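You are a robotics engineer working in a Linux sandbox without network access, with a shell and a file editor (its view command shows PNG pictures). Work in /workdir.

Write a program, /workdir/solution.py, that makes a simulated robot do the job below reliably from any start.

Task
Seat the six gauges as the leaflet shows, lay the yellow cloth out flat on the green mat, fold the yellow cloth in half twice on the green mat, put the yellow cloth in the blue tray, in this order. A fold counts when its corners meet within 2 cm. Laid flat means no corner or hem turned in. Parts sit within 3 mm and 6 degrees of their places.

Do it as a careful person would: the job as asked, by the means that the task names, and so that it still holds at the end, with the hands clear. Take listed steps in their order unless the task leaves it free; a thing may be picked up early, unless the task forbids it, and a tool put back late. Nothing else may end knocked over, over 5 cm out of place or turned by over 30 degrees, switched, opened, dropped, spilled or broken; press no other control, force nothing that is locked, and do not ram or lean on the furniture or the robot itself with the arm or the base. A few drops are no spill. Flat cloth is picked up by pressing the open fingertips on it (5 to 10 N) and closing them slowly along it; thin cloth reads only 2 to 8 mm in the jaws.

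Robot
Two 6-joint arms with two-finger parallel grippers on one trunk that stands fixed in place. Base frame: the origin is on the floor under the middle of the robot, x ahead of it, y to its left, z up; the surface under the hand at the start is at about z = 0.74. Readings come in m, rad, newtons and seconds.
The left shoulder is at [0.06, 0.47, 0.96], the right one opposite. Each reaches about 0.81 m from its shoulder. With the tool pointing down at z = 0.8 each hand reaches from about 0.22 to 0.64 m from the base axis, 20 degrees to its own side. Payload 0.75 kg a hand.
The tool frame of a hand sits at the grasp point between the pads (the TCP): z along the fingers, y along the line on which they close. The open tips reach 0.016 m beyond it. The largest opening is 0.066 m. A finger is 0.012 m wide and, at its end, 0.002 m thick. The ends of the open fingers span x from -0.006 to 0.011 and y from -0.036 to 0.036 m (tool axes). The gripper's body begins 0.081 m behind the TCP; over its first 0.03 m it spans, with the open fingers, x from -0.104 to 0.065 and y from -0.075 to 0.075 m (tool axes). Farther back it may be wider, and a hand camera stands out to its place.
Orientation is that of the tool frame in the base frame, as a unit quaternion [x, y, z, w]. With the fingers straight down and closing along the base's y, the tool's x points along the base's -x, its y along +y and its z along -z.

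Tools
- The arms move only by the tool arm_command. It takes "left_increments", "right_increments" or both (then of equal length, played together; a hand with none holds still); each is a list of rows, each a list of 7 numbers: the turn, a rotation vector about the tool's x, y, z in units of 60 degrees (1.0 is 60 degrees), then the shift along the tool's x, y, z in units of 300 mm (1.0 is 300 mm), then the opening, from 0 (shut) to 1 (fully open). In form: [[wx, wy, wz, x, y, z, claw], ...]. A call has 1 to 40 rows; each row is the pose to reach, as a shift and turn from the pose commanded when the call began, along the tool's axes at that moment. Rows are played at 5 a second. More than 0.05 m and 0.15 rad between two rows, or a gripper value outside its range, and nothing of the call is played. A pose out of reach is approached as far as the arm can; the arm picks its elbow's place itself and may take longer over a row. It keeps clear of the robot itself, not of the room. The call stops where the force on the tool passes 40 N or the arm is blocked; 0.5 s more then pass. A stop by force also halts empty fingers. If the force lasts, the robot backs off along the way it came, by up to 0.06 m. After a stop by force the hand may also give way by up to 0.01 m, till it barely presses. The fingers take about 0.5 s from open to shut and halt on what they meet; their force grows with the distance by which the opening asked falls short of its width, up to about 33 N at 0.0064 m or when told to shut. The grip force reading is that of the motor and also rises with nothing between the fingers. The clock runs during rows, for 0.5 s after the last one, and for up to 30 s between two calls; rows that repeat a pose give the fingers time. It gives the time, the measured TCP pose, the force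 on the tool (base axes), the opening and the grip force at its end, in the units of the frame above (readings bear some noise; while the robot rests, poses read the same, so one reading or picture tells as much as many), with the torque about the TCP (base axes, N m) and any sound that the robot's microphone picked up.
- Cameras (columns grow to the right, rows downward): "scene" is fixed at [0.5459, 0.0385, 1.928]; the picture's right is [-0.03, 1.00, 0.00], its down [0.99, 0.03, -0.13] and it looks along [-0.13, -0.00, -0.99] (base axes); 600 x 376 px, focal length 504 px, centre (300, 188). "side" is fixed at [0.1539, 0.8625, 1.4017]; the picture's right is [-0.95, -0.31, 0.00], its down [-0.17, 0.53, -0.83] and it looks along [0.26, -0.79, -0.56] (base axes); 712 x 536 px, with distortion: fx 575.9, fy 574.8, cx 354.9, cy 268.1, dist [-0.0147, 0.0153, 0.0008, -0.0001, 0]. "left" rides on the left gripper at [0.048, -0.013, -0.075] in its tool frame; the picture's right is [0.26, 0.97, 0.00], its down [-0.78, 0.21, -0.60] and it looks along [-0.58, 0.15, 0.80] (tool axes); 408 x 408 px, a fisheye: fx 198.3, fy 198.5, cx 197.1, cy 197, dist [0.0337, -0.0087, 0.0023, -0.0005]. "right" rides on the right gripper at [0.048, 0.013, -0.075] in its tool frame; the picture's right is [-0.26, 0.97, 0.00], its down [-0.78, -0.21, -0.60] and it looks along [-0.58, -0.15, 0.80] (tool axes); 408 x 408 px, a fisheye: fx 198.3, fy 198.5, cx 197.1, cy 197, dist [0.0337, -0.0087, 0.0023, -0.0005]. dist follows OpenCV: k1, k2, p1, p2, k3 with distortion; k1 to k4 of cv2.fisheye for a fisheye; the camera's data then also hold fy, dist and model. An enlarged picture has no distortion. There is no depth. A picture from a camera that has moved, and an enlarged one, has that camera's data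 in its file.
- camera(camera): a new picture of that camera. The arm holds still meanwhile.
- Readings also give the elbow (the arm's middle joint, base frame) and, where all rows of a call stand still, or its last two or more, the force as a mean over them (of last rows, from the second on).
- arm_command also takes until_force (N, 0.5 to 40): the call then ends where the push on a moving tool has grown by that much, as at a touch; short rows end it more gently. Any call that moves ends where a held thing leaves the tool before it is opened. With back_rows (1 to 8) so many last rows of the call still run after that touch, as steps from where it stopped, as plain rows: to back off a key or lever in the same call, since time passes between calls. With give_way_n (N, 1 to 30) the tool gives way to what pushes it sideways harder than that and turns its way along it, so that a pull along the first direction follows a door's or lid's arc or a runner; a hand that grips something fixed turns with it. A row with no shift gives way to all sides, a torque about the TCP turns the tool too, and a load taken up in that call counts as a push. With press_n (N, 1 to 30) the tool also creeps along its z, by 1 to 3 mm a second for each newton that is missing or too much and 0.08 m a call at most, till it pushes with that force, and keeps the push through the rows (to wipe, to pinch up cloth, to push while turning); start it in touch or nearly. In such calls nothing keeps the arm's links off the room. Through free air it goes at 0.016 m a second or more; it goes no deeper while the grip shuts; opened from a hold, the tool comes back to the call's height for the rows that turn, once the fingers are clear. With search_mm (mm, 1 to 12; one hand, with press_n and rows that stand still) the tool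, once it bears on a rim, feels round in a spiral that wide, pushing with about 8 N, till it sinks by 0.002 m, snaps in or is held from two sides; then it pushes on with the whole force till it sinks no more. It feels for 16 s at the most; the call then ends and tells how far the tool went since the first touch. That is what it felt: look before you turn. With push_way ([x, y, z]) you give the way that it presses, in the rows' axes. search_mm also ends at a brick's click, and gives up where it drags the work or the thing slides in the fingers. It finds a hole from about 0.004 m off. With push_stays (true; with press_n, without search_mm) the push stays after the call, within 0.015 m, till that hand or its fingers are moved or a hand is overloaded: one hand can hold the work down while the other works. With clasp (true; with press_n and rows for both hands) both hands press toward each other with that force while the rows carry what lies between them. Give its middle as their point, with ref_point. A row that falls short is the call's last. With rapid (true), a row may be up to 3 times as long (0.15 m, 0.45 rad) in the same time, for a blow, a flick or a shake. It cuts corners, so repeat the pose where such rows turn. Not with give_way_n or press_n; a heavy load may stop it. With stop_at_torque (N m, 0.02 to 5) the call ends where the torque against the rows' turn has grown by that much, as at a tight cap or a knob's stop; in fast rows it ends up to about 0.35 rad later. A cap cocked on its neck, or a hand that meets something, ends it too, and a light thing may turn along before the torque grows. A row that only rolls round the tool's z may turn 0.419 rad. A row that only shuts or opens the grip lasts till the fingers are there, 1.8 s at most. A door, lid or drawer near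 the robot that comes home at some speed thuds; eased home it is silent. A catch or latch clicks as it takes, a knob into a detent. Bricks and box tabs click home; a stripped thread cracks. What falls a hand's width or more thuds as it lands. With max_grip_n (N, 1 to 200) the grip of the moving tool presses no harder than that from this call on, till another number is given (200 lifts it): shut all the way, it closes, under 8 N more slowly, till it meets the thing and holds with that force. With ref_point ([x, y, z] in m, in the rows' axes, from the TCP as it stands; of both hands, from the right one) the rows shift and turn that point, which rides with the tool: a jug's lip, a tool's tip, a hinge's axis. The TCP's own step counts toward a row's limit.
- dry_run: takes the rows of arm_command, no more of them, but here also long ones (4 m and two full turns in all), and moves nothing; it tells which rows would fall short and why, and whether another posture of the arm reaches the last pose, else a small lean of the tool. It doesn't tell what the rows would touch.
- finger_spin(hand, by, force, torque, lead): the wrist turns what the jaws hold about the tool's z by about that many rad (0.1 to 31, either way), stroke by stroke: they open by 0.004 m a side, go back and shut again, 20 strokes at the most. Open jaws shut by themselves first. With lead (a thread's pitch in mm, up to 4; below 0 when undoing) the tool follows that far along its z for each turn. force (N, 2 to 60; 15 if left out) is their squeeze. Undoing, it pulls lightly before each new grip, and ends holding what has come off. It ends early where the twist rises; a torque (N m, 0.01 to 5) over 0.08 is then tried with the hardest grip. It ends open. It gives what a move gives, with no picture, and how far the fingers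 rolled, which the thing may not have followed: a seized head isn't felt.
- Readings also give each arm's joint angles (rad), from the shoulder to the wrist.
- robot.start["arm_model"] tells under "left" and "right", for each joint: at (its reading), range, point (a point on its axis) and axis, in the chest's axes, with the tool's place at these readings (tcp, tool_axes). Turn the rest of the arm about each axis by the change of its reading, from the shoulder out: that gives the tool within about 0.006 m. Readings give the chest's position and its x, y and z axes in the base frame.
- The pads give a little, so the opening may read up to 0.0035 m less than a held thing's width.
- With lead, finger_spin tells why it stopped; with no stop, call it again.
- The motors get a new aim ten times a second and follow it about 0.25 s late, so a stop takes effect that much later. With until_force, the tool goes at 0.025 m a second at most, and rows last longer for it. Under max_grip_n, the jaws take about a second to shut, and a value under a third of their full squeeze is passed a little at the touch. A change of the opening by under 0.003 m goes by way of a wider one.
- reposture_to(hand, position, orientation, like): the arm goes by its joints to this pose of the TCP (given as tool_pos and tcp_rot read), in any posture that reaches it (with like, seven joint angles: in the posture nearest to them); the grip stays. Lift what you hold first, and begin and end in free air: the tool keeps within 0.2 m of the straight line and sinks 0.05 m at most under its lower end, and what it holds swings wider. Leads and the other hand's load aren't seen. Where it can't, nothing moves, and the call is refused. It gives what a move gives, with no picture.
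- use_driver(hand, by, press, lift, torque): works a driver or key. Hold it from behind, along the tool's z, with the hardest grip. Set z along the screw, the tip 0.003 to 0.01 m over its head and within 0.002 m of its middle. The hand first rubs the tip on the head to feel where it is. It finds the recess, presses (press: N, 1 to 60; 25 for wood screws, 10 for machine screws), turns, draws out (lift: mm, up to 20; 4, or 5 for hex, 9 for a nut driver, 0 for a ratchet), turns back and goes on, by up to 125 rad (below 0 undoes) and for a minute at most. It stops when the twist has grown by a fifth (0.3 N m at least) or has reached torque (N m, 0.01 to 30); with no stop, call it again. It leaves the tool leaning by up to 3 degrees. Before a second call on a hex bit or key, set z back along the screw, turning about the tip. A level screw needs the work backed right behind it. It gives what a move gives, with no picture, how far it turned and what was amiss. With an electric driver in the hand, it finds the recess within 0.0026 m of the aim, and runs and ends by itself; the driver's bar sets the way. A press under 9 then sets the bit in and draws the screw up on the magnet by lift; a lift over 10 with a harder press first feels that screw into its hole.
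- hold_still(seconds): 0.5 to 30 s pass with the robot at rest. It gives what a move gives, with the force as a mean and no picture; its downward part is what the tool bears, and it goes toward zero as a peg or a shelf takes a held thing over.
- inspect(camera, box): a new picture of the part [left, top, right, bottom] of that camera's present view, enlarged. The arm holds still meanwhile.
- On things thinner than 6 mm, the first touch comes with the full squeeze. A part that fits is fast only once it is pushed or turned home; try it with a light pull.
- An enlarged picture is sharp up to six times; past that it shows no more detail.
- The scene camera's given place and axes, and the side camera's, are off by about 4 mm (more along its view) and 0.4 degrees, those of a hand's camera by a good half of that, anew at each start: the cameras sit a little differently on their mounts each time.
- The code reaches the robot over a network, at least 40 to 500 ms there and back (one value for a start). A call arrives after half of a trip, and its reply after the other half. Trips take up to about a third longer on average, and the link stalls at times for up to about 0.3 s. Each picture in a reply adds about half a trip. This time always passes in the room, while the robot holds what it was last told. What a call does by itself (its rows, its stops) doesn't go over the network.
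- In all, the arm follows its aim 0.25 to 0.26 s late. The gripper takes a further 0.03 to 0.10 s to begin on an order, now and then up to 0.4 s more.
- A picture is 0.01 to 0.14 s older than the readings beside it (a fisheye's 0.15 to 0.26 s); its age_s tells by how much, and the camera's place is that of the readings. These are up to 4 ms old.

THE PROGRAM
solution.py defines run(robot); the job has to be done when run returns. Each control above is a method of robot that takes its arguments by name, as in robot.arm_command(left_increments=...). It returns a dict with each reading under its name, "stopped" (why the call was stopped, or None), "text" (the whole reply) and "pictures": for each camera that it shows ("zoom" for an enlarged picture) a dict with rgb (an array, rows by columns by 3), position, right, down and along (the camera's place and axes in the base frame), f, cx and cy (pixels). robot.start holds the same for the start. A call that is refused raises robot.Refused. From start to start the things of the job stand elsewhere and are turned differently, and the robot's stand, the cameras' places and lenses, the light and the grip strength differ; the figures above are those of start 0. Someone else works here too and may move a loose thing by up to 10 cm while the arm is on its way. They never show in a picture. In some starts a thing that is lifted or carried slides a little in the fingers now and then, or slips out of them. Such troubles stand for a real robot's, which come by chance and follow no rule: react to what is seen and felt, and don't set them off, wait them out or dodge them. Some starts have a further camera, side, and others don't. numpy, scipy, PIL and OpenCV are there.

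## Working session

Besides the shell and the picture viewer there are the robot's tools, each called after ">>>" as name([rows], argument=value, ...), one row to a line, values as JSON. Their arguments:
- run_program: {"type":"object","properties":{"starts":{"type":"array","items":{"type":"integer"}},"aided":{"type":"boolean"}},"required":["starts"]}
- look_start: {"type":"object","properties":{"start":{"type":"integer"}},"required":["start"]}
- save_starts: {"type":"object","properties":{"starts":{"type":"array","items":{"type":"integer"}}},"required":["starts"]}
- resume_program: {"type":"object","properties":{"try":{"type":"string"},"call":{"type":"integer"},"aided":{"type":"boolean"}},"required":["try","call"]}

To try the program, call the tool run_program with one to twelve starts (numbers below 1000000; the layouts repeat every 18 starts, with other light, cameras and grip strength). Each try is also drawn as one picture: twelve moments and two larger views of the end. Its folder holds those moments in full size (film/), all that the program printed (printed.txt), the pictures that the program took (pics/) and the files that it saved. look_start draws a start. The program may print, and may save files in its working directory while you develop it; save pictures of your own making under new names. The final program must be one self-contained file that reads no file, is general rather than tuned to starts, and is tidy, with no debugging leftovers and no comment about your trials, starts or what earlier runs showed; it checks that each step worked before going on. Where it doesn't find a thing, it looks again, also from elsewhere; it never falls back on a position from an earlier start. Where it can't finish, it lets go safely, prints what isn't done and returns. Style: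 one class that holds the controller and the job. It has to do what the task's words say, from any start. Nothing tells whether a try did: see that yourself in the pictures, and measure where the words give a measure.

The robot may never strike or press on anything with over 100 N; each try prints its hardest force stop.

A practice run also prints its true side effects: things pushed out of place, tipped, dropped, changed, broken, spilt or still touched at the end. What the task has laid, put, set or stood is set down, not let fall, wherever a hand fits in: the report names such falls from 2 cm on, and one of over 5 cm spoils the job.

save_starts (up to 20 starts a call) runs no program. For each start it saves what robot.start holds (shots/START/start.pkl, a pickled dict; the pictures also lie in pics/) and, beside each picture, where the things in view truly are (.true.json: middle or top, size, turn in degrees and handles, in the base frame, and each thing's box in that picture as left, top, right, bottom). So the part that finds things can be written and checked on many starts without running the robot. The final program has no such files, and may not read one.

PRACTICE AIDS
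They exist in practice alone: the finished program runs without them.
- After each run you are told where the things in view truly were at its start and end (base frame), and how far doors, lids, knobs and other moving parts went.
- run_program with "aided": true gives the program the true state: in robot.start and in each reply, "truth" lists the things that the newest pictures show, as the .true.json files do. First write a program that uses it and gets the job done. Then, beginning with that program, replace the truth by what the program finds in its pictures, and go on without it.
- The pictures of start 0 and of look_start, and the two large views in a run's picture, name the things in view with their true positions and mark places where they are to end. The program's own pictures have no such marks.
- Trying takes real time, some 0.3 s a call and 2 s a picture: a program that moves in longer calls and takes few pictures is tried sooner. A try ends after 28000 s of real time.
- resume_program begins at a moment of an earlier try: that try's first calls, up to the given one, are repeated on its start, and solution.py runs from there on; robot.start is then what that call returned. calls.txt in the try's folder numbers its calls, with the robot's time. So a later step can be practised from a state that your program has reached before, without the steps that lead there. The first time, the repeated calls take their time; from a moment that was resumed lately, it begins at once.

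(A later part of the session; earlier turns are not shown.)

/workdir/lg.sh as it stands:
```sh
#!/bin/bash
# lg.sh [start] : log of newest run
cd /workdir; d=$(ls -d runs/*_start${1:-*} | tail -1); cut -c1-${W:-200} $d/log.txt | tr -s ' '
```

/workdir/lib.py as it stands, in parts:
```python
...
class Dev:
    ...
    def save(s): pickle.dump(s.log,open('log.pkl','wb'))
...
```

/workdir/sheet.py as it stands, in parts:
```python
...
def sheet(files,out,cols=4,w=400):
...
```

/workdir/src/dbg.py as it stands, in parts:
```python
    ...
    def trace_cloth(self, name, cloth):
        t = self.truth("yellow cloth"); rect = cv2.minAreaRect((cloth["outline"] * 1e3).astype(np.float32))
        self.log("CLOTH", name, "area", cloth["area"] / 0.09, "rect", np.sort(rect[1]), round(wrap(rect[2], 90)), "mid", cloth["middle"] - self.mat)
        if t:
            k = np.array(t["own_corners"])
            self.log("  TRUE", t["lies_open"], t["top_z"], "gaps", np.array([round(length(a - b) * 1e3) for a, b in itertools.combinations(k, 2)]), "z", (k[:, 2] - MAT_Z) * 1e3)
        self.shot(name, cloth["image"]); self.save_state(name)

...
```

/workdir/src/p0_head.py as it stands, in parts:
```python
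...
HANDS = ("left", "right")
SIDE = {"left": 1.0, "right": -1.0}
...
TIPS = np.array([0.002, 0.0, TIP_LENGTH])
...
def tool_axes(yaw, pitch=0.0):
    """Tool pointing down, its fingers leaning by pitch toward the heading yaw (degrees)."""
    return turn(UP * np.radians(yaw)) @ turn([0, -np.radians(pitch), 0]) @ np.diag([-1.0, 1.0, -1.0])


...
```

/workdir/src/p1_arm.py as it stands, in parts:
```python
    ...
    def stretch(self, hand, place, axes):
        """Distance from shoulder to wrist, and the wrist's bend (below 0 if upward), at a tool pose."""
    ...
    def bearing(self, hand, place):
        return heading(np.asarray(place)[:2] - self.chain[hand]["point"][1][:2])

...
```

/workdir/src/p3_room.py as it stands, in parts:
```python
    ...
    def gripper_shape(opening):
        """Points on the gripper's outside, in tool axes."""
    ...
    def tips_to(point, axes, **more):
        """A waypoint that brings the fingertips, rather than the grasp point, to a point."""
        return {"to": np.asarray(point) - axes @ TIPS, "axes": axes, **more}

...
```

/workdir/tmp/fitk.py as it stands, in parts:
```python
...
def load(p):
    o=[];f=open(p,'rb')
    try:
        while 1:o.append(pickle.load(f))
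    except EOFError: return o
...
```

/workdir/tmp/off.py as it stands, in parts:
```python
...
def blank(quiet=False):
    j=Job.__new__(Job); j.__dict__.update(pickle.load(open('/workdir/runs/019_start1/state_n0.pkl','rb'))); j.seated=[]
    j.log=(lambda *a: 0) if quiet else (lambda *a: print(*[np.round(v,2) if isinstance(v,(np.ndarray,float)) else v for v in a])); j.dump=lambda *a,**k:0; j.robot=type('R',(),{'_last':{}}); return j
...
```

```bash
cd /workdir && cat cl.py; python3 cl.py 048 110 15; for s in 54 55 57; do echo == $s; W=150 ./lg.sh $s | grep "TRUE\|FLAT?\|SPREAD\|TAUT\|WIDE\|TROUBLE\|FETCH\|true corner" | cut -d' ' -f1,4- | head -60; done
```

```text
"""cl.py RUN [cols] [w]: sheet of the cloth views of a run, one row a start"""
import sys,glob,pickle,numpy as np,cv2
from PIL import Image
w=int(sys.argv[2]) if len(sys.argv)>2 else 150
rows=[]
for d in sorted(glob.glob(f'/workdir/runs/{sys.argv[1]}*')):
    r=[]
    for f in sorted(glob.glob(d+'/d_*_cloth.pkl')):
        D=pickle.load(open(f,'rb')); c=D['cloth']; im=c['image'].copy()
        if D['truth']:
            for k in D['truth']['own_corners']: cv2.circle(im,tuple(((np.array(k[:2])-c['origin'])[::-1]*1000).astype(int).tolist()),9,(255,0,255),2)
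        T=np.full((440,440,3),60,np.uint8); im=im[:440,:440]; T[:im.shape[0],:im.shape[1]]=im
        T=cv2.resize(T,(w,w),interpolation=cv2.INTER_AREA); cv2.putText(T,d.split('start')[1]+':'+f.split('_')[-2].lstrip('0'),(2,w-4),0,0.4,(255,255,255),1); r.append(T)
    if r: rows.append(r)
n=int(sys.argv[3]) if len(sys.argv)>3 else max(map(len,rows))
rows=[r[i:i+n] for r in rows for i in range(0,len(r),n)]
Image.fromarray(np.vstack([np.hstack(r+[np.zeros((w,w,3),np.uint8)]*(n-len(r))) for r in rows])).save('/workdir/tmp/sheet.png')
== 54
[c189 TRUE 0.2 0.803 gaps [ 83. 77. 175. 37. 198. 183.] z [11. -1. 32. -2.]
[c189 FLAT? 0.1593 [ 38.1 91.6 183.8 204.1] [ 0.2 8.5 0.3 31.2]
[c189 FETCH right 0.8834
[c203 TRUE 0.44 0.782 gaps [ 13. 120. 197. 116. 185. 151.] z [ 9. 4. 17. 20.]
[c203 FLAT? 0.4308 [293. 230.7 174.2 138.4] [11. 45. 8.2 13.8]
[c203 true corner dist 103 59
[c203 SPREAD True span 0.2169 yaw 19.96 from -0.17 to 0.16
[c214 TAUT 0.2389 [0.2152 0.2213 0.2266]
[c220 TRUE 0.49 0.781 gaps [ 94. 235. 225. 224. 286. 206.] z [ 1. 29. 1. 3.]
[c220 FLAT? 0.4828 [230.8 213.8 271.8 142.1] [10.7 6.3 16. 3.8]
[c220 true corner dist 7 3
[c220 SPREAD True span 0.2014 yaw -11.32 from -0.205 to 0.115
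[c234 WIDE 0.2564 [0.2234 0.2342 0.2435 0.2489]
[c241 TRUE 0.96 0.759 gaps [295. 400. 292. 275. 409. 283.] z [7. 1. 4. 1.]
[c241 FLAT? 0.9489 [286.3 291.4 295.2 296. ] [ 1.6 8.6 10.9 7.5]
== 55
[c135 TRUE 0.19 0.795 gaps [109. 96. 112. 39. 164. 176.] z [22. -1. -2. -2.]
[c135 FLAT? 0.1619 [183.4 130.9 206.9 26.5] [ 3. 7.5 23.2 0.3]
[c135 FETCH right 0.8905
[c149 TRUE 0.36 0.788 gaps [122. 350. 134. 246. 80. 219.] z [ 6. 1. 12. 1.]
[c149 FLAT? 0.3494 [366.2 69.2 304.4 150.5] [41.5 15.4 18.6 25.3]
[c149 true corner dist 7 42
[c149 SPREAD True span 0.299 yaw -5.385 from -0.2 to 0.13
[c158 WIDE 0.299 [0.3011]
[c168 TRUE 0.44 0.771 gaps [242. 383. 208. 258. 62. 223.] z [ 3. 7. -2. 13.]
[c168 FLAT? 0.4158 [324. 39.4 375.5 223.8] [63.3 16. 3.5 9.8]
[c168 true corner dist 10 5
[c168 SPREAD True span 0.2184 yaw -41.1 from -0.17 to 0.16
[c181 WIDE 0.26 [0.2366 0.2482 0.2583 0.2618]
[c188 TRUE 0.95 0.759 gaps [283. 397. 259. 275. 385. 288.] z [13. 16. 6. 13.]
[c188 FLAT? 0.929 [296.3 291. 284.2 285.2] [9.9 4.7 4.1 6.4]
[c188 true corner dist 8 4
[c188 SPREAD True span 0.2603 yaw -3.313 from -0.2 to 0.13
[c197 WIDE 0.2603 [0.2634]
[c204 TRUE 0.89 0.765 gaps [284. 364. 260. 238. 374. 263.] z [ 1. 1. 22. 17.]
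[c204 FLAT? 0.8582 [290.7 265.2 296.3 262.3] [15.5 11. 3.5 9.3]
[c204 true corner dist 13 6
[c204 SPREAD False span 0.2612 yaw -1.176 from 0.16 to -0.165
[c213 WIDE 0.2612 [0.2651]
[c220 TRUE 0.87 0.767 gaps [287. 388. 203. 279. 336. 262.] z [1. 1. 1. 1.]
[c220 FLAT? 0.8475 [280.1 292.3 275.6 263.3] [ 6. 5.9 8.1 27.6]
[c220 true corner dist 10 5
[c220 SPREAD True span 0.2608 yaw 1.32 from -0.185 to 0.145
[c229 WIDE 0.2608 [0.2645]
[c235 TRUE 0.73 0.77 gaps [285. 356. 197. 191. 334. 285.] z [11. 3. 7. 9.]
[c235 FLAT? 0.7252 [297.7 216.5 287.9 229.8] [8.9 4.1 1.4 4.5]
[c235 true corner dist 7 5
[c235 SPREAD False span 0.2598 yaw -1.131 from 0.16 to -0.165
[c244 WIDE 0.2598 [0.2637]
[c251 TRUE 0.89 0.77 gaps [297. 401. 254. 279. 369. 261.] z [18. 15. 12. 16.]
[c251 FLAT? 0.8912 [293.1 309.9 300.7 236.4] [ 2.8 15.6 8.7 12.6]
[c251 true corner dist 10 9
[c251 SPREAD True span 0.2696 yaw 4.1 from -0.185 to 0.145
[c260 WIDE 0.2696 [0.2691]
[c267 TRUE 0.89 0.759 gaps [292. 394. 256. 250. 372. 283.] z [ 8. 14. 10. 15.]
[c267 FLAT? 0.8796 [297.7 270.4 300.6 262. ] [10.5 6.4 9.8 4.7]
[c267 true corner dist 10 5
[c267 SPREAD True span 0.261 yaw 0.2984 from -0.2 to 0.13
[c276 WIDE 0.261 [0.2642]
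[c283 TRUE 0.9 0.772 gaps [294. 403. 259. 291. 385. 271.] z [ 1. 1. 5. 16.]
[c283 FLAT? 0.8928 [297.8 285.4 286.3 259.5] [11.5 7.6 2.7 1.5]
[c283 true corner dist 6 4
[c283 SPREAD False span 0.2644 yaw -7.878 from 0.16 to -0.165
[c292 WIDE 0.2644 [0.2637]
[c299 TRUE 0.96 0.758 gaps [294. 403. 270. 275. 400. 296.] z [2. 1. 1. 1.]
[c299 FLAT? 0.9429 [296.7 285.8 297.4 287.5] [10. 9.5 0.8 7.7]
[c299 true corner dist 7 7
[c299 SPREAD True span 0.2669 yaw 1.062 from -0.185 to 0.145
[c307 TROUBLE the right hand does not hold the cloth
[c313 TRUE 0.97 0.756 gaps [295. 400. 263. 287. 399. 284.] z [1. 1. 1. 1.]
[c313 FLAT? 0.9613 [296.1 298.4 297.3 286.7] [ 7.7 6.2 5.9 14.4]
[c313 true corner dist 6 4
[c313 SPREAD False span 0.2653 yaw -0.3668 from 0.16 to -0.165
[c322 WIDE 0.2653 [0.2643]
[c329 TRUE 0.97 0.759 gaps [291. 408. 279. 273. 394. 291.] z [-2. 1. 1. 1.]
[c329 FLAT? 0.9471 [292.9 289.5 296.7 289.8] [5.2 9.4 6.6 9.2]
== 57
[c136 TRUE 0.28 0.797 gaps [110. 140. 184. 46. 226. 221.] z [-2. -1. 27. -1.]
[c136 FLAT? 0.2504 [307.3 152.5 254.3 618.1] [332. 41.8 0.4 82.5]
[c136 FETCH right 0.8181
[c150 TRUE 0.37 0.789 gaps [169. 338. 92. 170. 134. 283.] z [ 1. 1. -2. 1.]
[c150 FLAT? 0.3515 [321.1 67.2 315.1 182. ] [12.6 10. 2.4 78.9]
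[c150 true corner dist 4 6
[c150 SPREAD False span 0.2477 yaw -14.31 from 0.145 to -0.165
[c160 WIDE 0.2587 [0.2476 0.2521]
[c170 TRUE 0.75 0.775 gaps [285. 370. 244. 161. 317. 280.] z [ 1. 1. 32. 6.]
[c170 FLAT? 0.7331 [280.4 182.7 298.2 282.6] [ 9.2 2.3 6.9 15.6]
[c170 true corner dist 27 15
[c170 SPREAD True span 0.2653 yaw 3.555 from -0.205 to 0.1
[c179 WIDE 0.2653 [0.2651]
[c186 TRUE 0.69 0.772 gaps [289. 318. 170. 131. 317. 272.] z [ 4. 15. 9. 18.]
[c186 FLAT? 0.6752 [291.1 206.6 297.1 208.4] [ 6.4 2.9 2.8 18.9]
[c186 true corner dist 3 6
[c186 SPREAD False span 0.2644 yaw -9.746 from 0.145 to -0.165
[c195 WIDE 0.2644 [0.2652]
[c202 TRUE 0.96 0.759 gaps [271. 412. 278. 275. 372. 285.] z [ 6. 16. 3. 1.]
[c202 FLAT? 0.9379 [293.9 292.1 294.5 278.7] [ 9.1 10.8 3.8 13.7]
[c202 true corner dist 16 4
[c202 SPREAD True span 0.2666 yaw 2.618 from -0.205 to 0.07
[c211 WIDE 0.2666 [0.2652]
[c218 TRUE 0.74 0.764 gaps [272. 378. 202. 244. 315. 265.] z [ 6. 15. 11. 1.]
[c218 FLAT? 0.7162 [293.7 248.2 304.3 186.1] [ 6. 15.1 7.1 19.1]
[c218 true corner dist 5 15
[c218 SPREAD True span 0.262 yaw -8.088 from -0.205 to 0.115
[c227 WIDE 0.262 [0.261]
[c234 TRUE 0.84 0.776 gaps [268. 383. 223. 261. 348. 282.] z [33. 19. 1. 10.]
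[c234 FLAT? 0.8246 [298.3 270. 271.7 253.8] [20.1 9. 0.8 1.7]
[c234 true corner dist 5 2
[c234 SPREAD False span 0.2588 yaw -7.231 from 0.145 to -0.165
[c243 WIDE 0.2588 [0.2547]
[c250 TRUE 0.98 0.758 gaps [282. 417. 272. 289. 374. 278.] z [15. 1. 2. 14.]
[c250 FLAT? 0.9511 [297.5 295.1 297.1 287.7] [22.2 2.9 11.8 6.5]
[c250 true corner dist 5 5
[c250 SPREAD True span 0.2532 yaw -0.458 from -0.205 to 0.1
[c260 WIDE 0.26 [0.2521 0.258 ]
[c267 TRUE 0.93 0.763 gaps [277. 353. 222. 268. 388. 282.] z [ 1. 14. 12. 1.]
[c267 FLAT? 0.9108 [296.1 290. 302.9 267.3] [ 5. 17.6 1. 23.1]
[c267 true corner dist 33 9
[c267 SPREAD False span 0.2577 yaw -15.19 from 0.145 to -0.165
[c276 WIDE 0.2577 [0.2616]
[c283 TRUE 0.88 0.765 gaps [280. 370. 212. 286. 375. 280.] z [ 1. 15. 6. 1.]
[c283 FLAT? 0.8683 [294.6 297. 282.1 247.8] [ 0.2 7.2 5.1 17.4]
[c283 true corner dist 29 8
[c283 SPREAD True span 0.2589 yaw 1.033 from -0.205 to 0.115
[c292 WIDE 0.2589 [0.2581]
[c299 TRUE 0.66 0.773 gaps [262. 330. 138. 194. 300. 279.] z [ 2. 30. 1. 8.]
[c299 FLAT? 0.6382 [288.4 247.7 274. 166.6] [15.5 9.9 5.6 1.5]
[c299 true corner dist 25 3
[c299 SPREAD True span 0.2367 yaw -16.69 from -0.205 to 0.1
[c310 WIDE 0.2587 [0.2358 0.2447 0.2489]
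[c317 TRUE 0.81 0.767 gaps [279. 346. 175. 209. 328. 276.] z [ 1. 24. 18. 10.]
[c317 FLAT? 0.793 [295.6 256.8 298.4 226.8] [12.6 9.5 1.3 9.8]
[c317 true corner dist 34 29
[c317 SPREAD True span 0.2659 yaw -1.373 from -0.205 to 0.07
[c326 WIDE 0.2659 [0.263]
[c333 TRUE 0.6 0.768 gaps [280. 331. 102. 177. 287. 280.] z [ 1. 23. 9. 13.]
[c333 FLAT? 0.582 [303.2 212.9 276.1 154.1] [10.4 5.5 7. 9.9]
```

View /workdir/tmp/sheet.png

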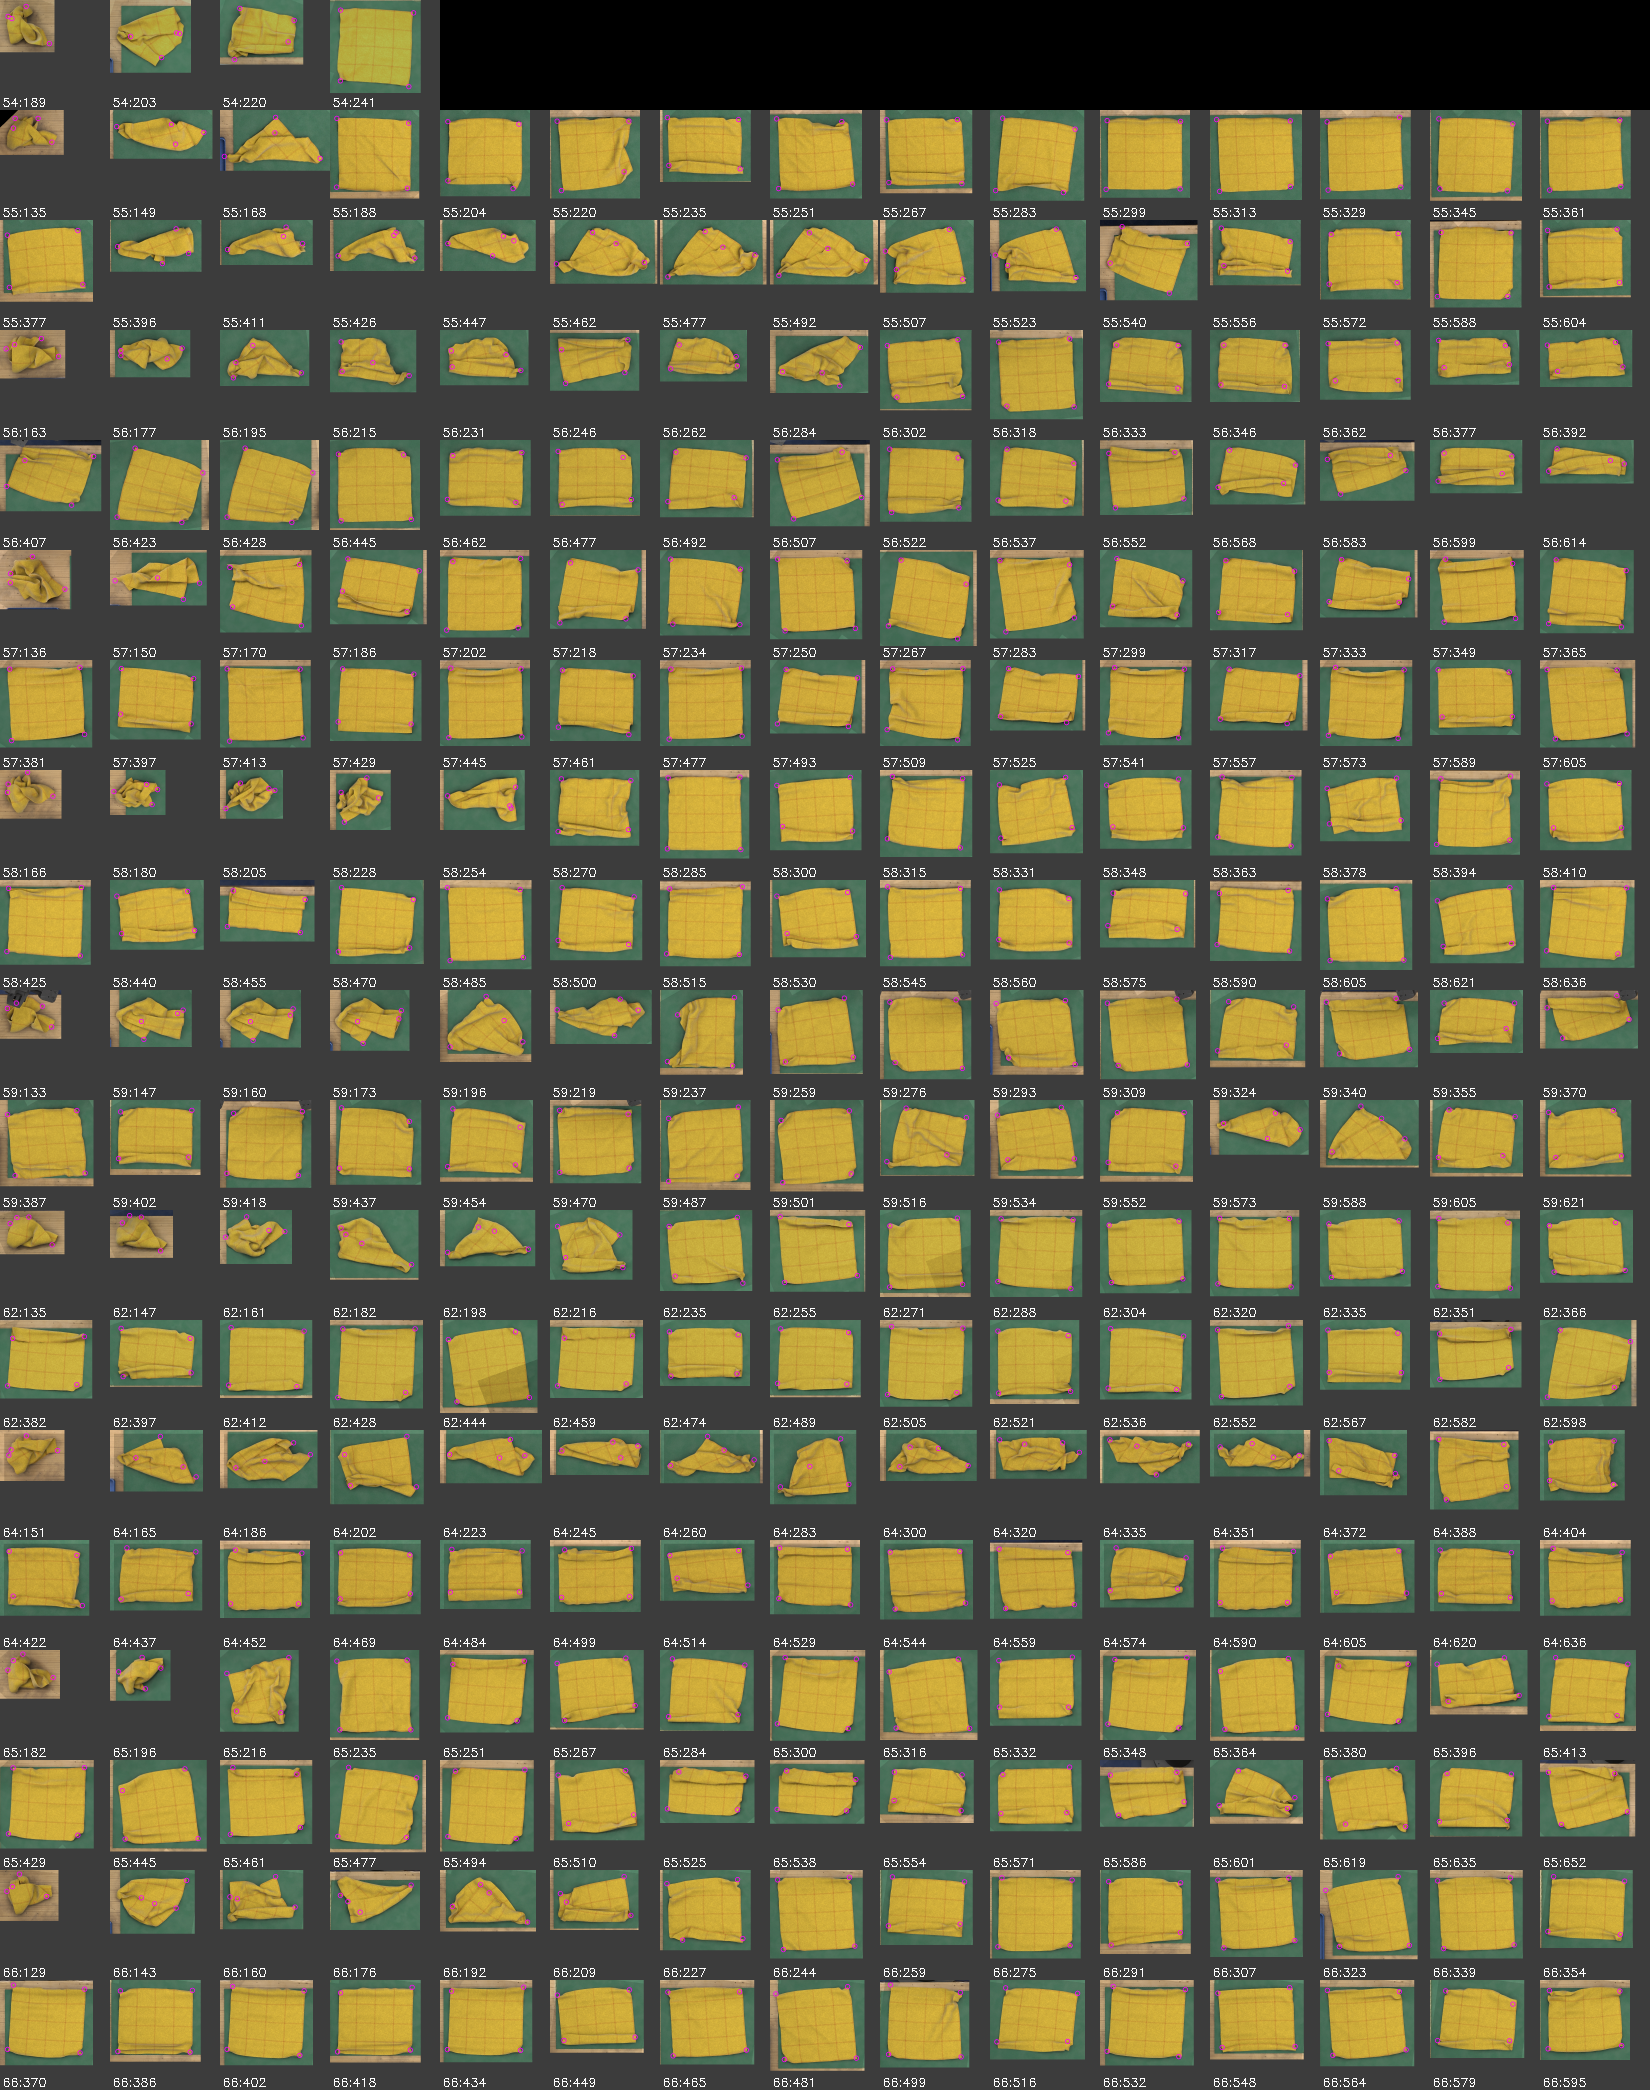

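```bash
cd /workdir && cat > pick.py <<'EOF'
"""pick.py RUN w cols start:call ... : chosen cloth views"""
import sys,glob,pickle,numpy as np,cv2
from PIL import Image
w=int(sys.argv[2]); n=int(sys.argv[3]); r=[]
for a in sys.argv[4:]:
    s,c=a.split(':')
    D=pickle.load(open(glob.glob(f'/workdir/runs/{sys.argv[1]}_start{s}/d_{int(c):04d}_cloth.pkl')[0],'rb')); c=D['cloth']; im=c['image'].copy()
    if D['truth']:
        for k in D['truth']['own_corners']:
            p=tuple(((np.array(k[:2])-c['origin'])[::-1]*1000).astype(int).tolist()); cv2.circle(im,p,2,(255,0,255),-1); cv2.putText(im,str(round((k[2]-0.743)*1e3)),(p[0]-8,p[1]+(-12 if p[1]<150 else 22)),0,0.4,(255,255,255),1)
    T=np.full((380,380,3),60,np.uint8); im=im[:380,:380]; T[:im.shape[0],:im.shape[1]]=im
    T=cv2.resize(T,(w,w),interpolation=cv2.INTER_AREA); cv2.putText(T,a+(' %.2f'%D['truth']['lies_open'] if D['truth'] else ''),(w//3,w-4),0,0.45,(255,255,255),1); r.append(T)
rows=[r[i:i+n] for i in range(0,len(r),n)]
Image.fromarray(np.vstack([np.hstack(r+[np.zeros((w,w,3),np.uint8)]*(n-len(r))) for r in rows])).save('/workdir/tmp/sheet.png')
EOF
python3 pick.py 048 380 4 55:188 55:220 55:251 55:299 57:170 57:202 57:250 58:254 58:285 62:198 66:227 66:259; grep -n "MAT_Z =" src/*.py; W=220 ./lg.sh 57 | sed -n '/c186 t.*PAIR/,/c202 t.*TRUE/p' | cut -d' ' -f1,4-
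```

```text
src/p0_head.py:20:MAT_Z = 0.743
[c186 PAIR 0.9035 0.9201
[c186 true corner dist 3 6
[c186 SPREAD False span 0.2644 yaw -9.746 from 0.145 to -0.165
[c187 mv 16 l:[0.45,0.092,0.799] e[0.0,0.0,4.8] F[2,-3,6] w49.7 g0.1 r:[0.403,-0.174,0.796] e[-0.7,0.1,2.0] F[5,3,6] w50.4 g0.1
[c188 locate left 0.71 [ 0.2722 -0.2767 -0.4202] [ 0.0319 0.1299 -0.0585]
[c189 locate right 0.4 [ 0.4615 -1.3759 -0.6016] [-0.1915 0.0071 0.024 ]
[c190 mv 4 l:[0.45,0.093,0.763] e[-0.2,0.1,-1.3] F[-6,4,6] w49.7 g0.0 r:[0.403,-0.174,0.763] e[-0.9,-0.4,-1.2] F[-1,-2,7] w50.4 g0.1
[c191 mv 5 l:[0.452,0.092,0.762] e[1.6,-0.6,-2.2] F[-11,9,14] w48.5 g0.0 r:[0.404,-0.174,0.762] e[-0.1,0.0,-1.8] F[-3,-2,14] w49.4 g0.1 {'press_n': 6.5, 'push_way': [0.24192189559954677, 0.0, 0.970295726275511
[c192 mv 3 l:[0.457,0.091,0.762] e[6.7,-1.6,-1.7] F[-6,7,9] w5.8 g3.2 r:[0.408,-0.174,0.763] e[3.5,-0.0,-1.2] F[1,-2,7] w7.9 g3.2
[c193 mv 1 l:[0.457,0.091,0.762] e[6.7,-1.6,-1.7] F[-5,6,10] w5.5 g4.1 r:[0.408,-0.174,0.763] e[3.5,-0.0,-1.2] F[0,-2,9] w7.9 g3.1
[c194 mv 4 l:[0.45,0.094,0.776] e[0.0,1.6,-13.3] F[8,-6,-8] w2.4 g21.9 r:[0.401,-0.175,0.782] e[-2.8,-0.7,-7.5] F[-1,0,-9] w1.9 g16.4
[c194 PINCH 2.4mm 21.9N 1.9mm 16.4N
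[c195 mv 21 l:[0.639,0.064,1.082] e[-3.4,1.2,5.0] F[-18,9,-1] w2.4 g21.9 r:[0.642,-0.216,1.084] e[-1.7,0.7,1.8] F[-20,-6,-6] w1.9 g16.6
[c195 WIDE 0.2644 [0.2652]
[c196 mv 25 l:[0.344,0.055,0.773] e[1.3,-0.4,5.2] F[3,-1,5] w2.4 g21.8 r:[0.343,-0.211,0.771] e[0.4,2.1,3.3] F[6,3,5] w1.9 g16.8
[c197 mv 2 l:[0.344,0.055,0.772] e[0.9,-0.0,4.1] F[2,-2,0] w36.5 g0.0 r:[0.342,-0.211,0.77] e[-1.1,2.0,2.1] F[6,3,5] w35.8 g0.0
[c198 mv 5 l:[0.342,0.054,0.839] e[-0.8,-1.5,0.8] F[0,-1,-10] w0.0 g15.7 r:[0.341,-0.211,0.839] e[-1.5,2.3,1.1] F[-2,-2,-11] w0.0 g17.0
[c199 mv 14 l:[0.149,0.222,1.058] e[-1.1,2.4,-1.6] F[5,-13,3] w0.0 g16.5 r:[0.149,-0.217,1.061] e[-1.0,3.2,1.1] F[4,13,5] w0.0 g17.5
[c200 tray [ 0.6349 -0.408 ] 0 (0.20199993252754211, 0.2099999487400055)
[c202 dump cloth
[c202 CLOTH n202 area 0.9379 rect [292.7 298.8] 0 mid [-0.0363 -0.0003]
[c202 TRUE 0.96 0.759 gaps [271. 412. 278. 275. 372. 285.] z [ 6. 16. 3. 1.]
```

View /workdir/tmp/sheet.png

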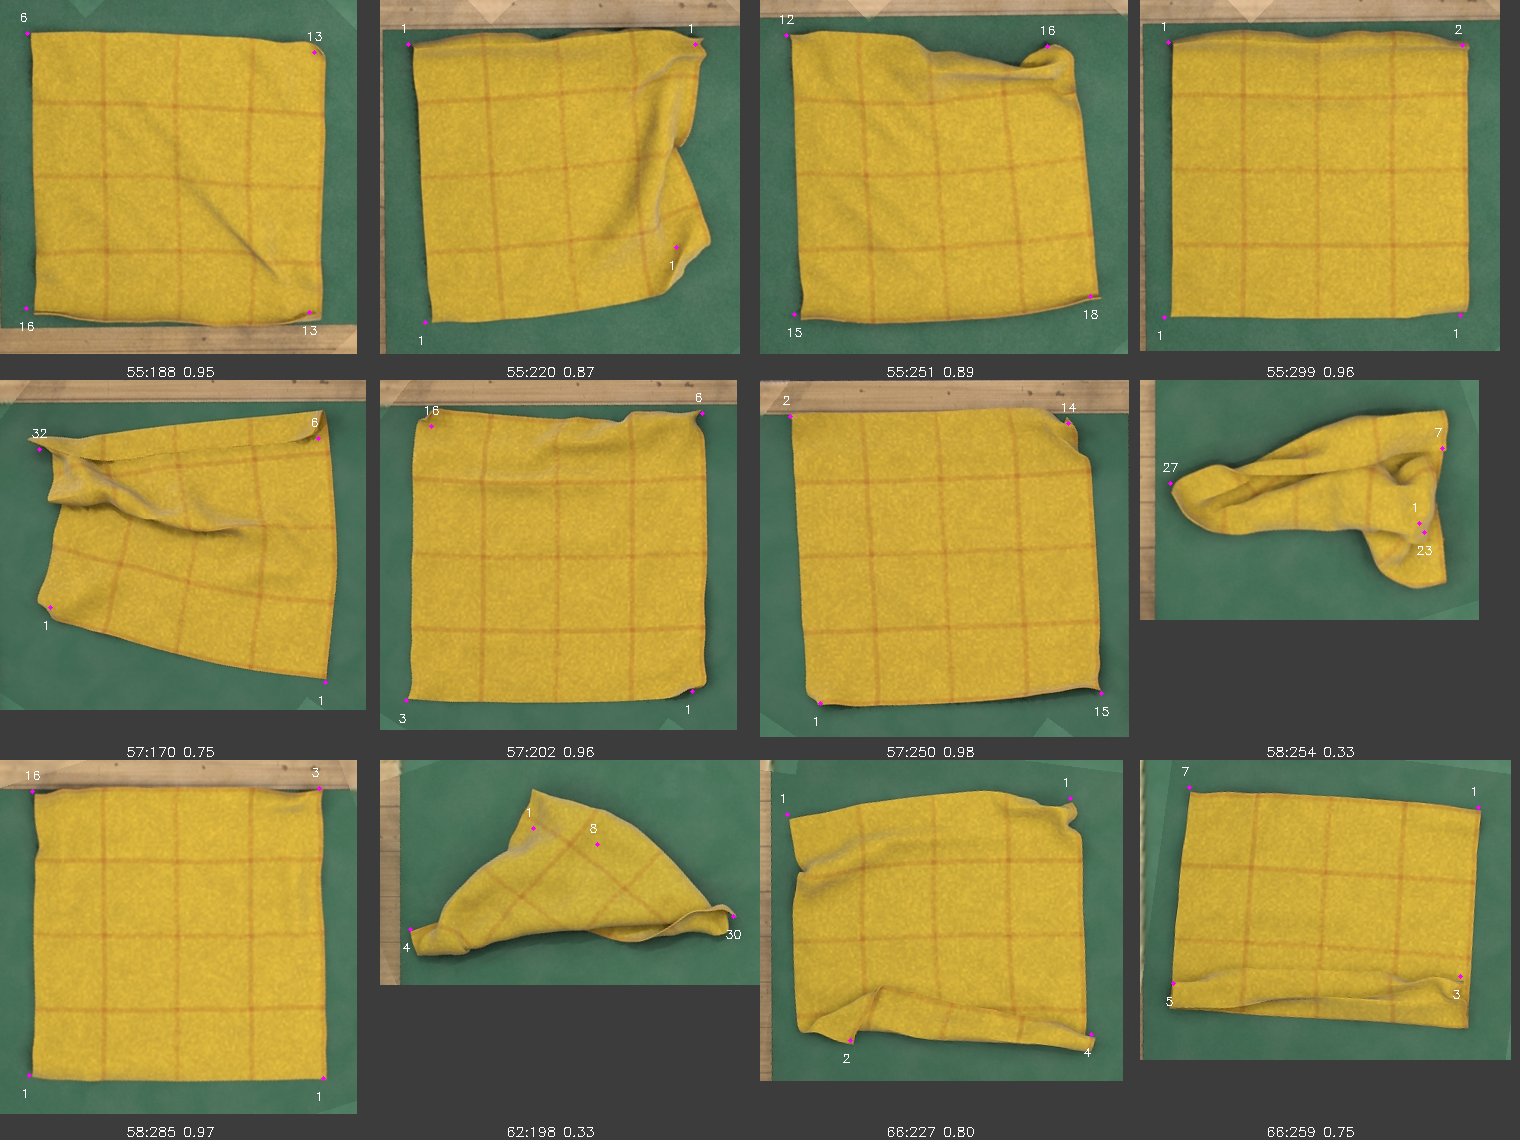

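```bash
cd /workdir && cat tmp/off.py; sed -n '/def move/,/def regain_posture/p' src/p1_arm.py; sed -n '/def clearance/,$p' src/p3_room.py | head -90
```

```text
import pickle,sys,numpy as np,cv2,json,glob,time
sys.path.insert(0,'/workdir')
from dev import *
from PIL import Image
def blank(quiet=False):
    j=Job.__new__(Job); j.__dict__.update(pickle.load(open('/workdir/runs/019_start1/state_n0.pkl','rb'))); j.seated=[]
    j.log=(lambda *a: 0) if quiet else (lambda *a: print(*[np.round(v,2) if isinstance(v,(np.ndarray,float)) else v for v in a])); j.dump=lambda *a,**k:0; j.robot=type('R',(),{'_last':{}}); return j
def L(f): return pickle.load(open(f,'rb'))
def show(ims,cols,w=None,name='sheet'):
    ims=[np.asarray(i) if np.ndim(i)==3 else np.dstack([np.clip(np.asarray(i,float)*255,0,255).astype(np.uint8)]*3) for i in ims]
    if w: ims=[cv2.resize(i,(w,int(i.shape[0]*w/i.shape[1])),interpolation=cv2.INTER_AREA if w<i.shape[1] else cv2.INTER_CUBIC) for i in ims]
    H=max(i.shape[0] for i in ims); W=max(i.shape[1] for i in ims); T=np.zeros((H*-(-len(ims)//cols),W*cols,3),np.uint8)
    for n,i in enumerate(ims): T[n//cols*H:n//cols*H+i.shape[0],n%cols*W:n%cols*W+i.shape[1]]=i
    Image.fromarray(T).save(f'/workdir/tmp/{name}.png')
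    def move(self, pace=0.035, rest=1, options=None, **routes):
        """Moves one or both hands through waypoints. A waypoint may give a place (to), a shift (by),
        an orientation (axes), an opening (claw) and a least number of rows."""
        routes = {hand: route if isinstance(route, list) else [route] for hand, route in routes.items()}
        paths, aims, ends = self.plan(routes, pace), {}, {}
        for hand, path in paths.items():
            joints, slide = self.joints[hand], self.slide[hand]
            aims[hand] = [(*self.aim[hand], self.claw[hand])]
            for place, axes, claw in path:
                before, joints = joints, self.inverse(hand, place - self.offset[hand], axes, joints)
                if abs(joints[3]) > max(2.3, abs(before[3])):
                    raise Trouble(f"the {hand} wrist would have to flip")
                slide = np.clip(slide + (joints - before) / 0.002, -1, 1)
                aims[hand].append((*self.forward(hand, joints + self.lag(hand, joints, slide))[:2], claw))
            ends[hand] = joints, slide, path[-1][:2]
        for hand in paths:
            self.joints[hand], self.slide[hand], self.goal[hand] = ends[hand]
        self.play(aims, rest, options or {})

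    def play(self, aims, rest, options):
        """Sends motor aims as rows; it is trouble if they are stopped or end far from the goal."""
        rows = {hand: [] for hand in aims}
        for pairs in zip(*(zip(aim, aim[1:]) for aim in aims.values())):
            spins = [turn_of(start[1].T @ end[1]) for start, end in pairs]
            count = max(max(length(end[0] - start[0]) / 0.048, length(spin) / 0.145, 1.0)
                        for (start, end), spin in zip(pairs, spins))
            for hand, (start, end), spin in zip(aims, pairs, spins):
                for part in np.linspace(0, 1, int(np.ceil(count)) + 1)[1:]:
                    rows[hand].append((start[0] + part * (end[0] - start[0]), start[1] @ turn(part * spin),
                                       start[2] + part * (end[2] - start[2])))
        rows = {hand: path + path[-1:] * rest for hand, path in rows.items()}
        for first in range(0, len(next(iter(rows.values()))), 40):
            call = {}
            for hand, path in rows.items():
                place, axes = self.aim[hand]
                call[hand + "_increments"] = [
                    np.r_[turn_of(axes.T @ row[1]) / (np.pi / 3), (row[0] - place) @ axes / 0.3,
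                          np.clip(row[2], 0, 1)].tolist() for row in path[first:first + 40]]
            self.reading = self.robot.arm_command(**call, **options)
            for hand, path in rows.items():
                last = path[first:first + 40][-1]
                self.aim[hand], self.claw[hand] = last[:2], last[2]
            self.trace_call(rows, options)  #dbg
            if self.reading["stopped"] or "out of reach" in self.reading["text"]:
                short = max(length(self.pose(hand)[0] - self.goal[hand][0]) for hand in rows)
                for hand in rows:
                    self.resume(hand, exact=bool(self.reading["stopped"]))
                if self.reading["stopped"] or short > 0.025:
                    raise Trouble(self.reading["stopped"] or "a pose is out of reach")
                return

    def resume(self, hand, exact):
        """Takes up the pose at which a call has left a hand."""
        joints = self.joints[hand] = self.read_joints(hand)
        self.goal[hand], self.offset[hand] = self.pose(hand), np.zeros(3)
        self.aim[hand] = self.forward(hand, joints + (0 if exact else self.lag(hand, joints, 0)))[:2]
        if self.claw[hand] > 0:
            self.claw[hand] = min(1.0, self.opening(hand) / MAX_OPENING)

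    def trim(self, hand, point=np.zeros(3), share=1.0):
        """Makes later moves allow for how far a point of the tool rests from where it was sent."""
        (place, axes), (sent, sent_axes, _) = self.pose(hand), self.true_forward(hand, self.joints[hand])
        self.offset[hand] = self.offset[hand] + share * (place - sent + (axes - sent_axes) @ point - self.offset[hand])

    def regain_posture(self, hand, place, axes):
    def clearance(self, place, axes, opening, posts):
        """The least gap between the gripper and upright posts, each given as (x, y, radius, top)."""
        points, posts = place + self.gripper_shape(opening) @ axes.T, np.reshape(posts, (-1, 4))
        posts = posts[length(posts[:, :2] - place[:2]) < 0.25]
        points = points[points[:, 2] < posts[:, 3].max(initial=0) + 0.03]
        beside = length(points[:, None, :2] - posts[:, :2]) - posts[:, 2]
        above = points[:, 2:] - posts[:, 3]
        return np.where((beside > 0) & (above > 0), np.hypot(beside, above), np.maximum(beside, above)).min(initial=0.03)

    def hand_gap(self, poses):
        """The least gap between the two grippers at these poses."""
        one, other = (place + self.gripper_shape(0.05)[::2] @ axes.T for place, axes in poses)
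        return length(one[:, None] - other).min()

    @staticmethod
    def tips_to(point, axes, **more):
        """A waypoint that brings the fingertips, rather than the grasp point, to a point."""
        return {"to": np.asarray(point) - axes @ TIPS, "axes": axes, **more}

    def tips(self, hand):
        place, axes = self.goal[hand]
        return place + axes @ TIPS

    def reach_over(self, hand, place, axes, claw):
        """Brings a hand down to a pose from above."""
        now, now_axes = self.goal[hand]
        route = [{"to": at(now, max(now[2], 0.88)), "claw": claw}] if now[2] < 0.88 and length((place - now)[:2]) > 0.05 else []
        if length((place - now)[:2]) > 0.05:
            route.append({"to": at(place, max(place[2], 0.89)), "axes": axes, "claw": claw})
        self.move(**{hand: route + [{"to": place, "axes": axes, "claw": claw}]})
```

```bash
cd /workdir && sed -n '/def stretch/,/def move/p' src/p1_arm.py; sed -n '/def gripper_shape/,/def clearance/p' src/p3_room.py; grep -n "TIPS =\|def tool_axes" -A3 src/p0_head.py; grep -n "def ground" -A4 src/p2_see.py; cat > tmp/reach.py <<'EOF'
from off import *
j=blank(True)
for m in [(.461,-.03),(.511,.02),(.461,-.13),(.511,-.08),(.561,-.03),(.461,.07)]:
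  out=[]
  for h in HANDS:
    for pitch in (30,40,46,52):
      best=None
      for dx in np.arange(0.2,-0.1,-0.005):
        p=np.array([m[0]+dx,m[1]+0.15*SIDE[h],0.745])
        pose=j.tips_to(p,tool_axes(j.bearing(h,p),pitch))
        d,b=j.stretch(h,pose['to'],pose['axes'])
        if d<0.57: best=round(dx,3);break
      out.append(best)
  print(m,[float(o) if o is not None else None for o in out])
for pitch in (40,46,52,56): 
  A=tool_axes(0,pitch); print(pitch,[round(((j.gripper_shape(o)-TIPS)@A.T)[np.asarray(j.gripper_shape(o))[:,2]<-0.04][:,2].min(),3) for o in (0,0.05)])
EOF
cd tmp && python3 reach.py
```

```text
    def stretch(self, hand, place, axes):
        """Distance from shoulder to wrist, and the wrist's bend (below 0 if upward), at a tool pose."""
        wrist = place - WRIST_LENGTH * axes[:, 2] - self.chain[hand]["point"][1]
        distance = length(wrist)
        slope = np.arcsin(wrist[2] / distance) - np.arccos(min(1.0, distance / 0.606))
        forearm = np.r_[np.cos(slope) * unit(wrist[:2]), np.sin(slope)]
        under = np.r_[np.sin(slope) * unit(wrist[:2]), -np.cos(slope)]
        return distance, np.copysign(np.arccos(np.clip(forearm @ axes[:, 2], -1, 1)), under @ axes[:, 2])

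    def bearing(self, hand, place):
        return heading(np.asarray(place)[:2] - self.chain[hand]["point"][1][:2])

    def least_pitch(self, hand, place, yaw, limit=0.555, most=80):
        """The smallest lean with which a place is in easy reach, or None."""
        for pitch in range(most + 1):
            distance, bend = self.stretch(hand, place, tool_axes(yaw, pitch))
            if distance < limit and 0.4 < bend < 2.0:
                return pitch
        return None

    def easy_axes(self, hand, place, yaw=None, pitch=0):
        """A comfortable tool orientation for a place."""
        yaw = self.bearing(hand, place) if yaw is None else yaw
        least = self.least_pitch(hand, place, yaw)
        least = 45 if least is None else least
        while pitch > least and self.stretch(hand, place, tool_axes(yaw, pitch))[1] < 0.4:
            pitch -= 2
        return tool_axes(yaw, max(pitch, least))

    def plan(self, routes, pace):
        """Cuts the hands' waypoints into equally many true poses, all within reach, with their openings."""
        paths = {hand: [] for hand in routes}
        now = {hand: (*self.goal[hand], self.claw[hand]) for hand in routes}
        for points in zip(*routes.values()):
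            ends, rows = {}, 1
            for hand, point in zip(routes, points):
                place, axes, claw = now[hand]
                ends[hand] = (np.asarray(point.get("to", place), float) + point.get("by", 0.0),
                              point.get("axes", axes), point.get("claw", claw))
                rows = max(rows, point.get("rows", 1), length(ends[hand][0] - place) / pace,
                           length(turn_of(axes.T @ ends[hand][1])) / min(0.13, 8 * pace))
            for hand in routes:
                (place, axes, claw), end = now[hand], ends[hand]
                spin = turn_of(axes.T @ end[1])
                for part in np.linspace(0, 1, int(np.ceil(rows - 1e-6)) + 1)[1:]:
                    between, turned = place + part * (end[0] - place), axes @ turn(part * spin)
                    wrist = between - WRIST_LENGTH * turned[:, 2] - self.chain[hand]["point"][1]
                    excess = length(wrist[:2]) - np.sqrt(max(0.0, FULL_REACH ** 2 - wrist[2] ** 2))
                    between[:2] -= max(0.0, excess) * unit(wrist[:2])
                    paths[hand].append((between, turned, claw + part * (end[2] - claw)))
            now = ends
        return paths

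    def move(self, pace=0.035, rest=1, options=None, **routes):
    def gripper_shape(opening):
        """Points on the gripper's outside, in tool axes."""
        def block(x, y, z, counts):
            return list(itertools.product(*(np.linspace(*span, count) for span, count in zip((x, y, z), counts))))

        points = (block((-0.035, 0.035), (-0.075, 0.075), (-0.072, -0.105), (5, 9, 2))
                  + block((0.03, 0.062), (-0.025, 0.025), (-0.066, -0.09), (3, 4, 2))
                  + block((-0.11, -0.03), (-0.025, 0.025), (-0.095, -0.14), (5, 3, 2))
                  + block((-0.035, 0.035), (-0.035, 0.035), (-0.12, -0.22), (3, 3, 4)))
        for z in np.linspace(TIP_LENGTH, -0.065, 9):
            flare = min(1.0, (TIP_LENGTH - z) / 0.061)
            for side in (-1, 1):
                points += block((-0.005 - 0.018 * flare, 0.009 + 0.018 * flare),
                                (side * opening / 2, side * (opening / 2 + 0.003 + 0.027 * flare)), (z, z), (4, 3, 1))
        return np.array(points)

    def clearance(self, place, axes, opening, posts):
30:TIPS = np.array([0.002, 0.0, TIP_LENGTH])
31-WRIST_LENGTH = 0.2
32-FULL_REACH = 0.582
33-#CONSTANTS
--
50:def tool_axes(yaw, pitch=0.0):
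51-    """Tool pointing down, its fingers leaning by pitch toward the heading yaw (degrees)."""
52-    return turn(UP * np.radians(yaw)) @ turn([0, -np.radians(pitch), 0]) @ np.diag([-1.0, 1.0, -1.0])
53-
205:    def ground(self, point):
206-        return MAT_Z if self.on_mat(point) else TABLE_Z
207-
208-    # ---------------------------------------------------------------- where a hand truly is
209-
(0.461, -0.03) [0.175, 0.2, 0.2, 0.2, 0.2, 0.2, 0.2, 0.2]
(0.511, 0.02) [0.15, 0.185, 0.2, 0.2, 0.13, 0.165, 0.18, 0.195]
(0.461, -0.13) [0.1, 0.14, 0.16, 0.175, 0.2, 0.2, 0.2, 0.2]
(0.511, -0.08) [0.09, 0.125, 0.145, 0.16, 0.18, 0.2, 0.2, 0.2]
(0.561, -0.03) [0.075, 0.11, 0.125, 0.14, 0.105, 0.14, 0.155, 0.17]
(0.461, 0.07) [0.2, 0.2, 0.2, 0.2, 0.15, 0.185, 0.2, 0.2]
40 [np.float64(0.024), np.float64(0.024)]
46 [np.float64(0.014), np.float64(0.014)]
52 [np.float64(0.003), np.float64(0.003)]
56 [np.float64(-0.004), np.float64(-0.004)]
```

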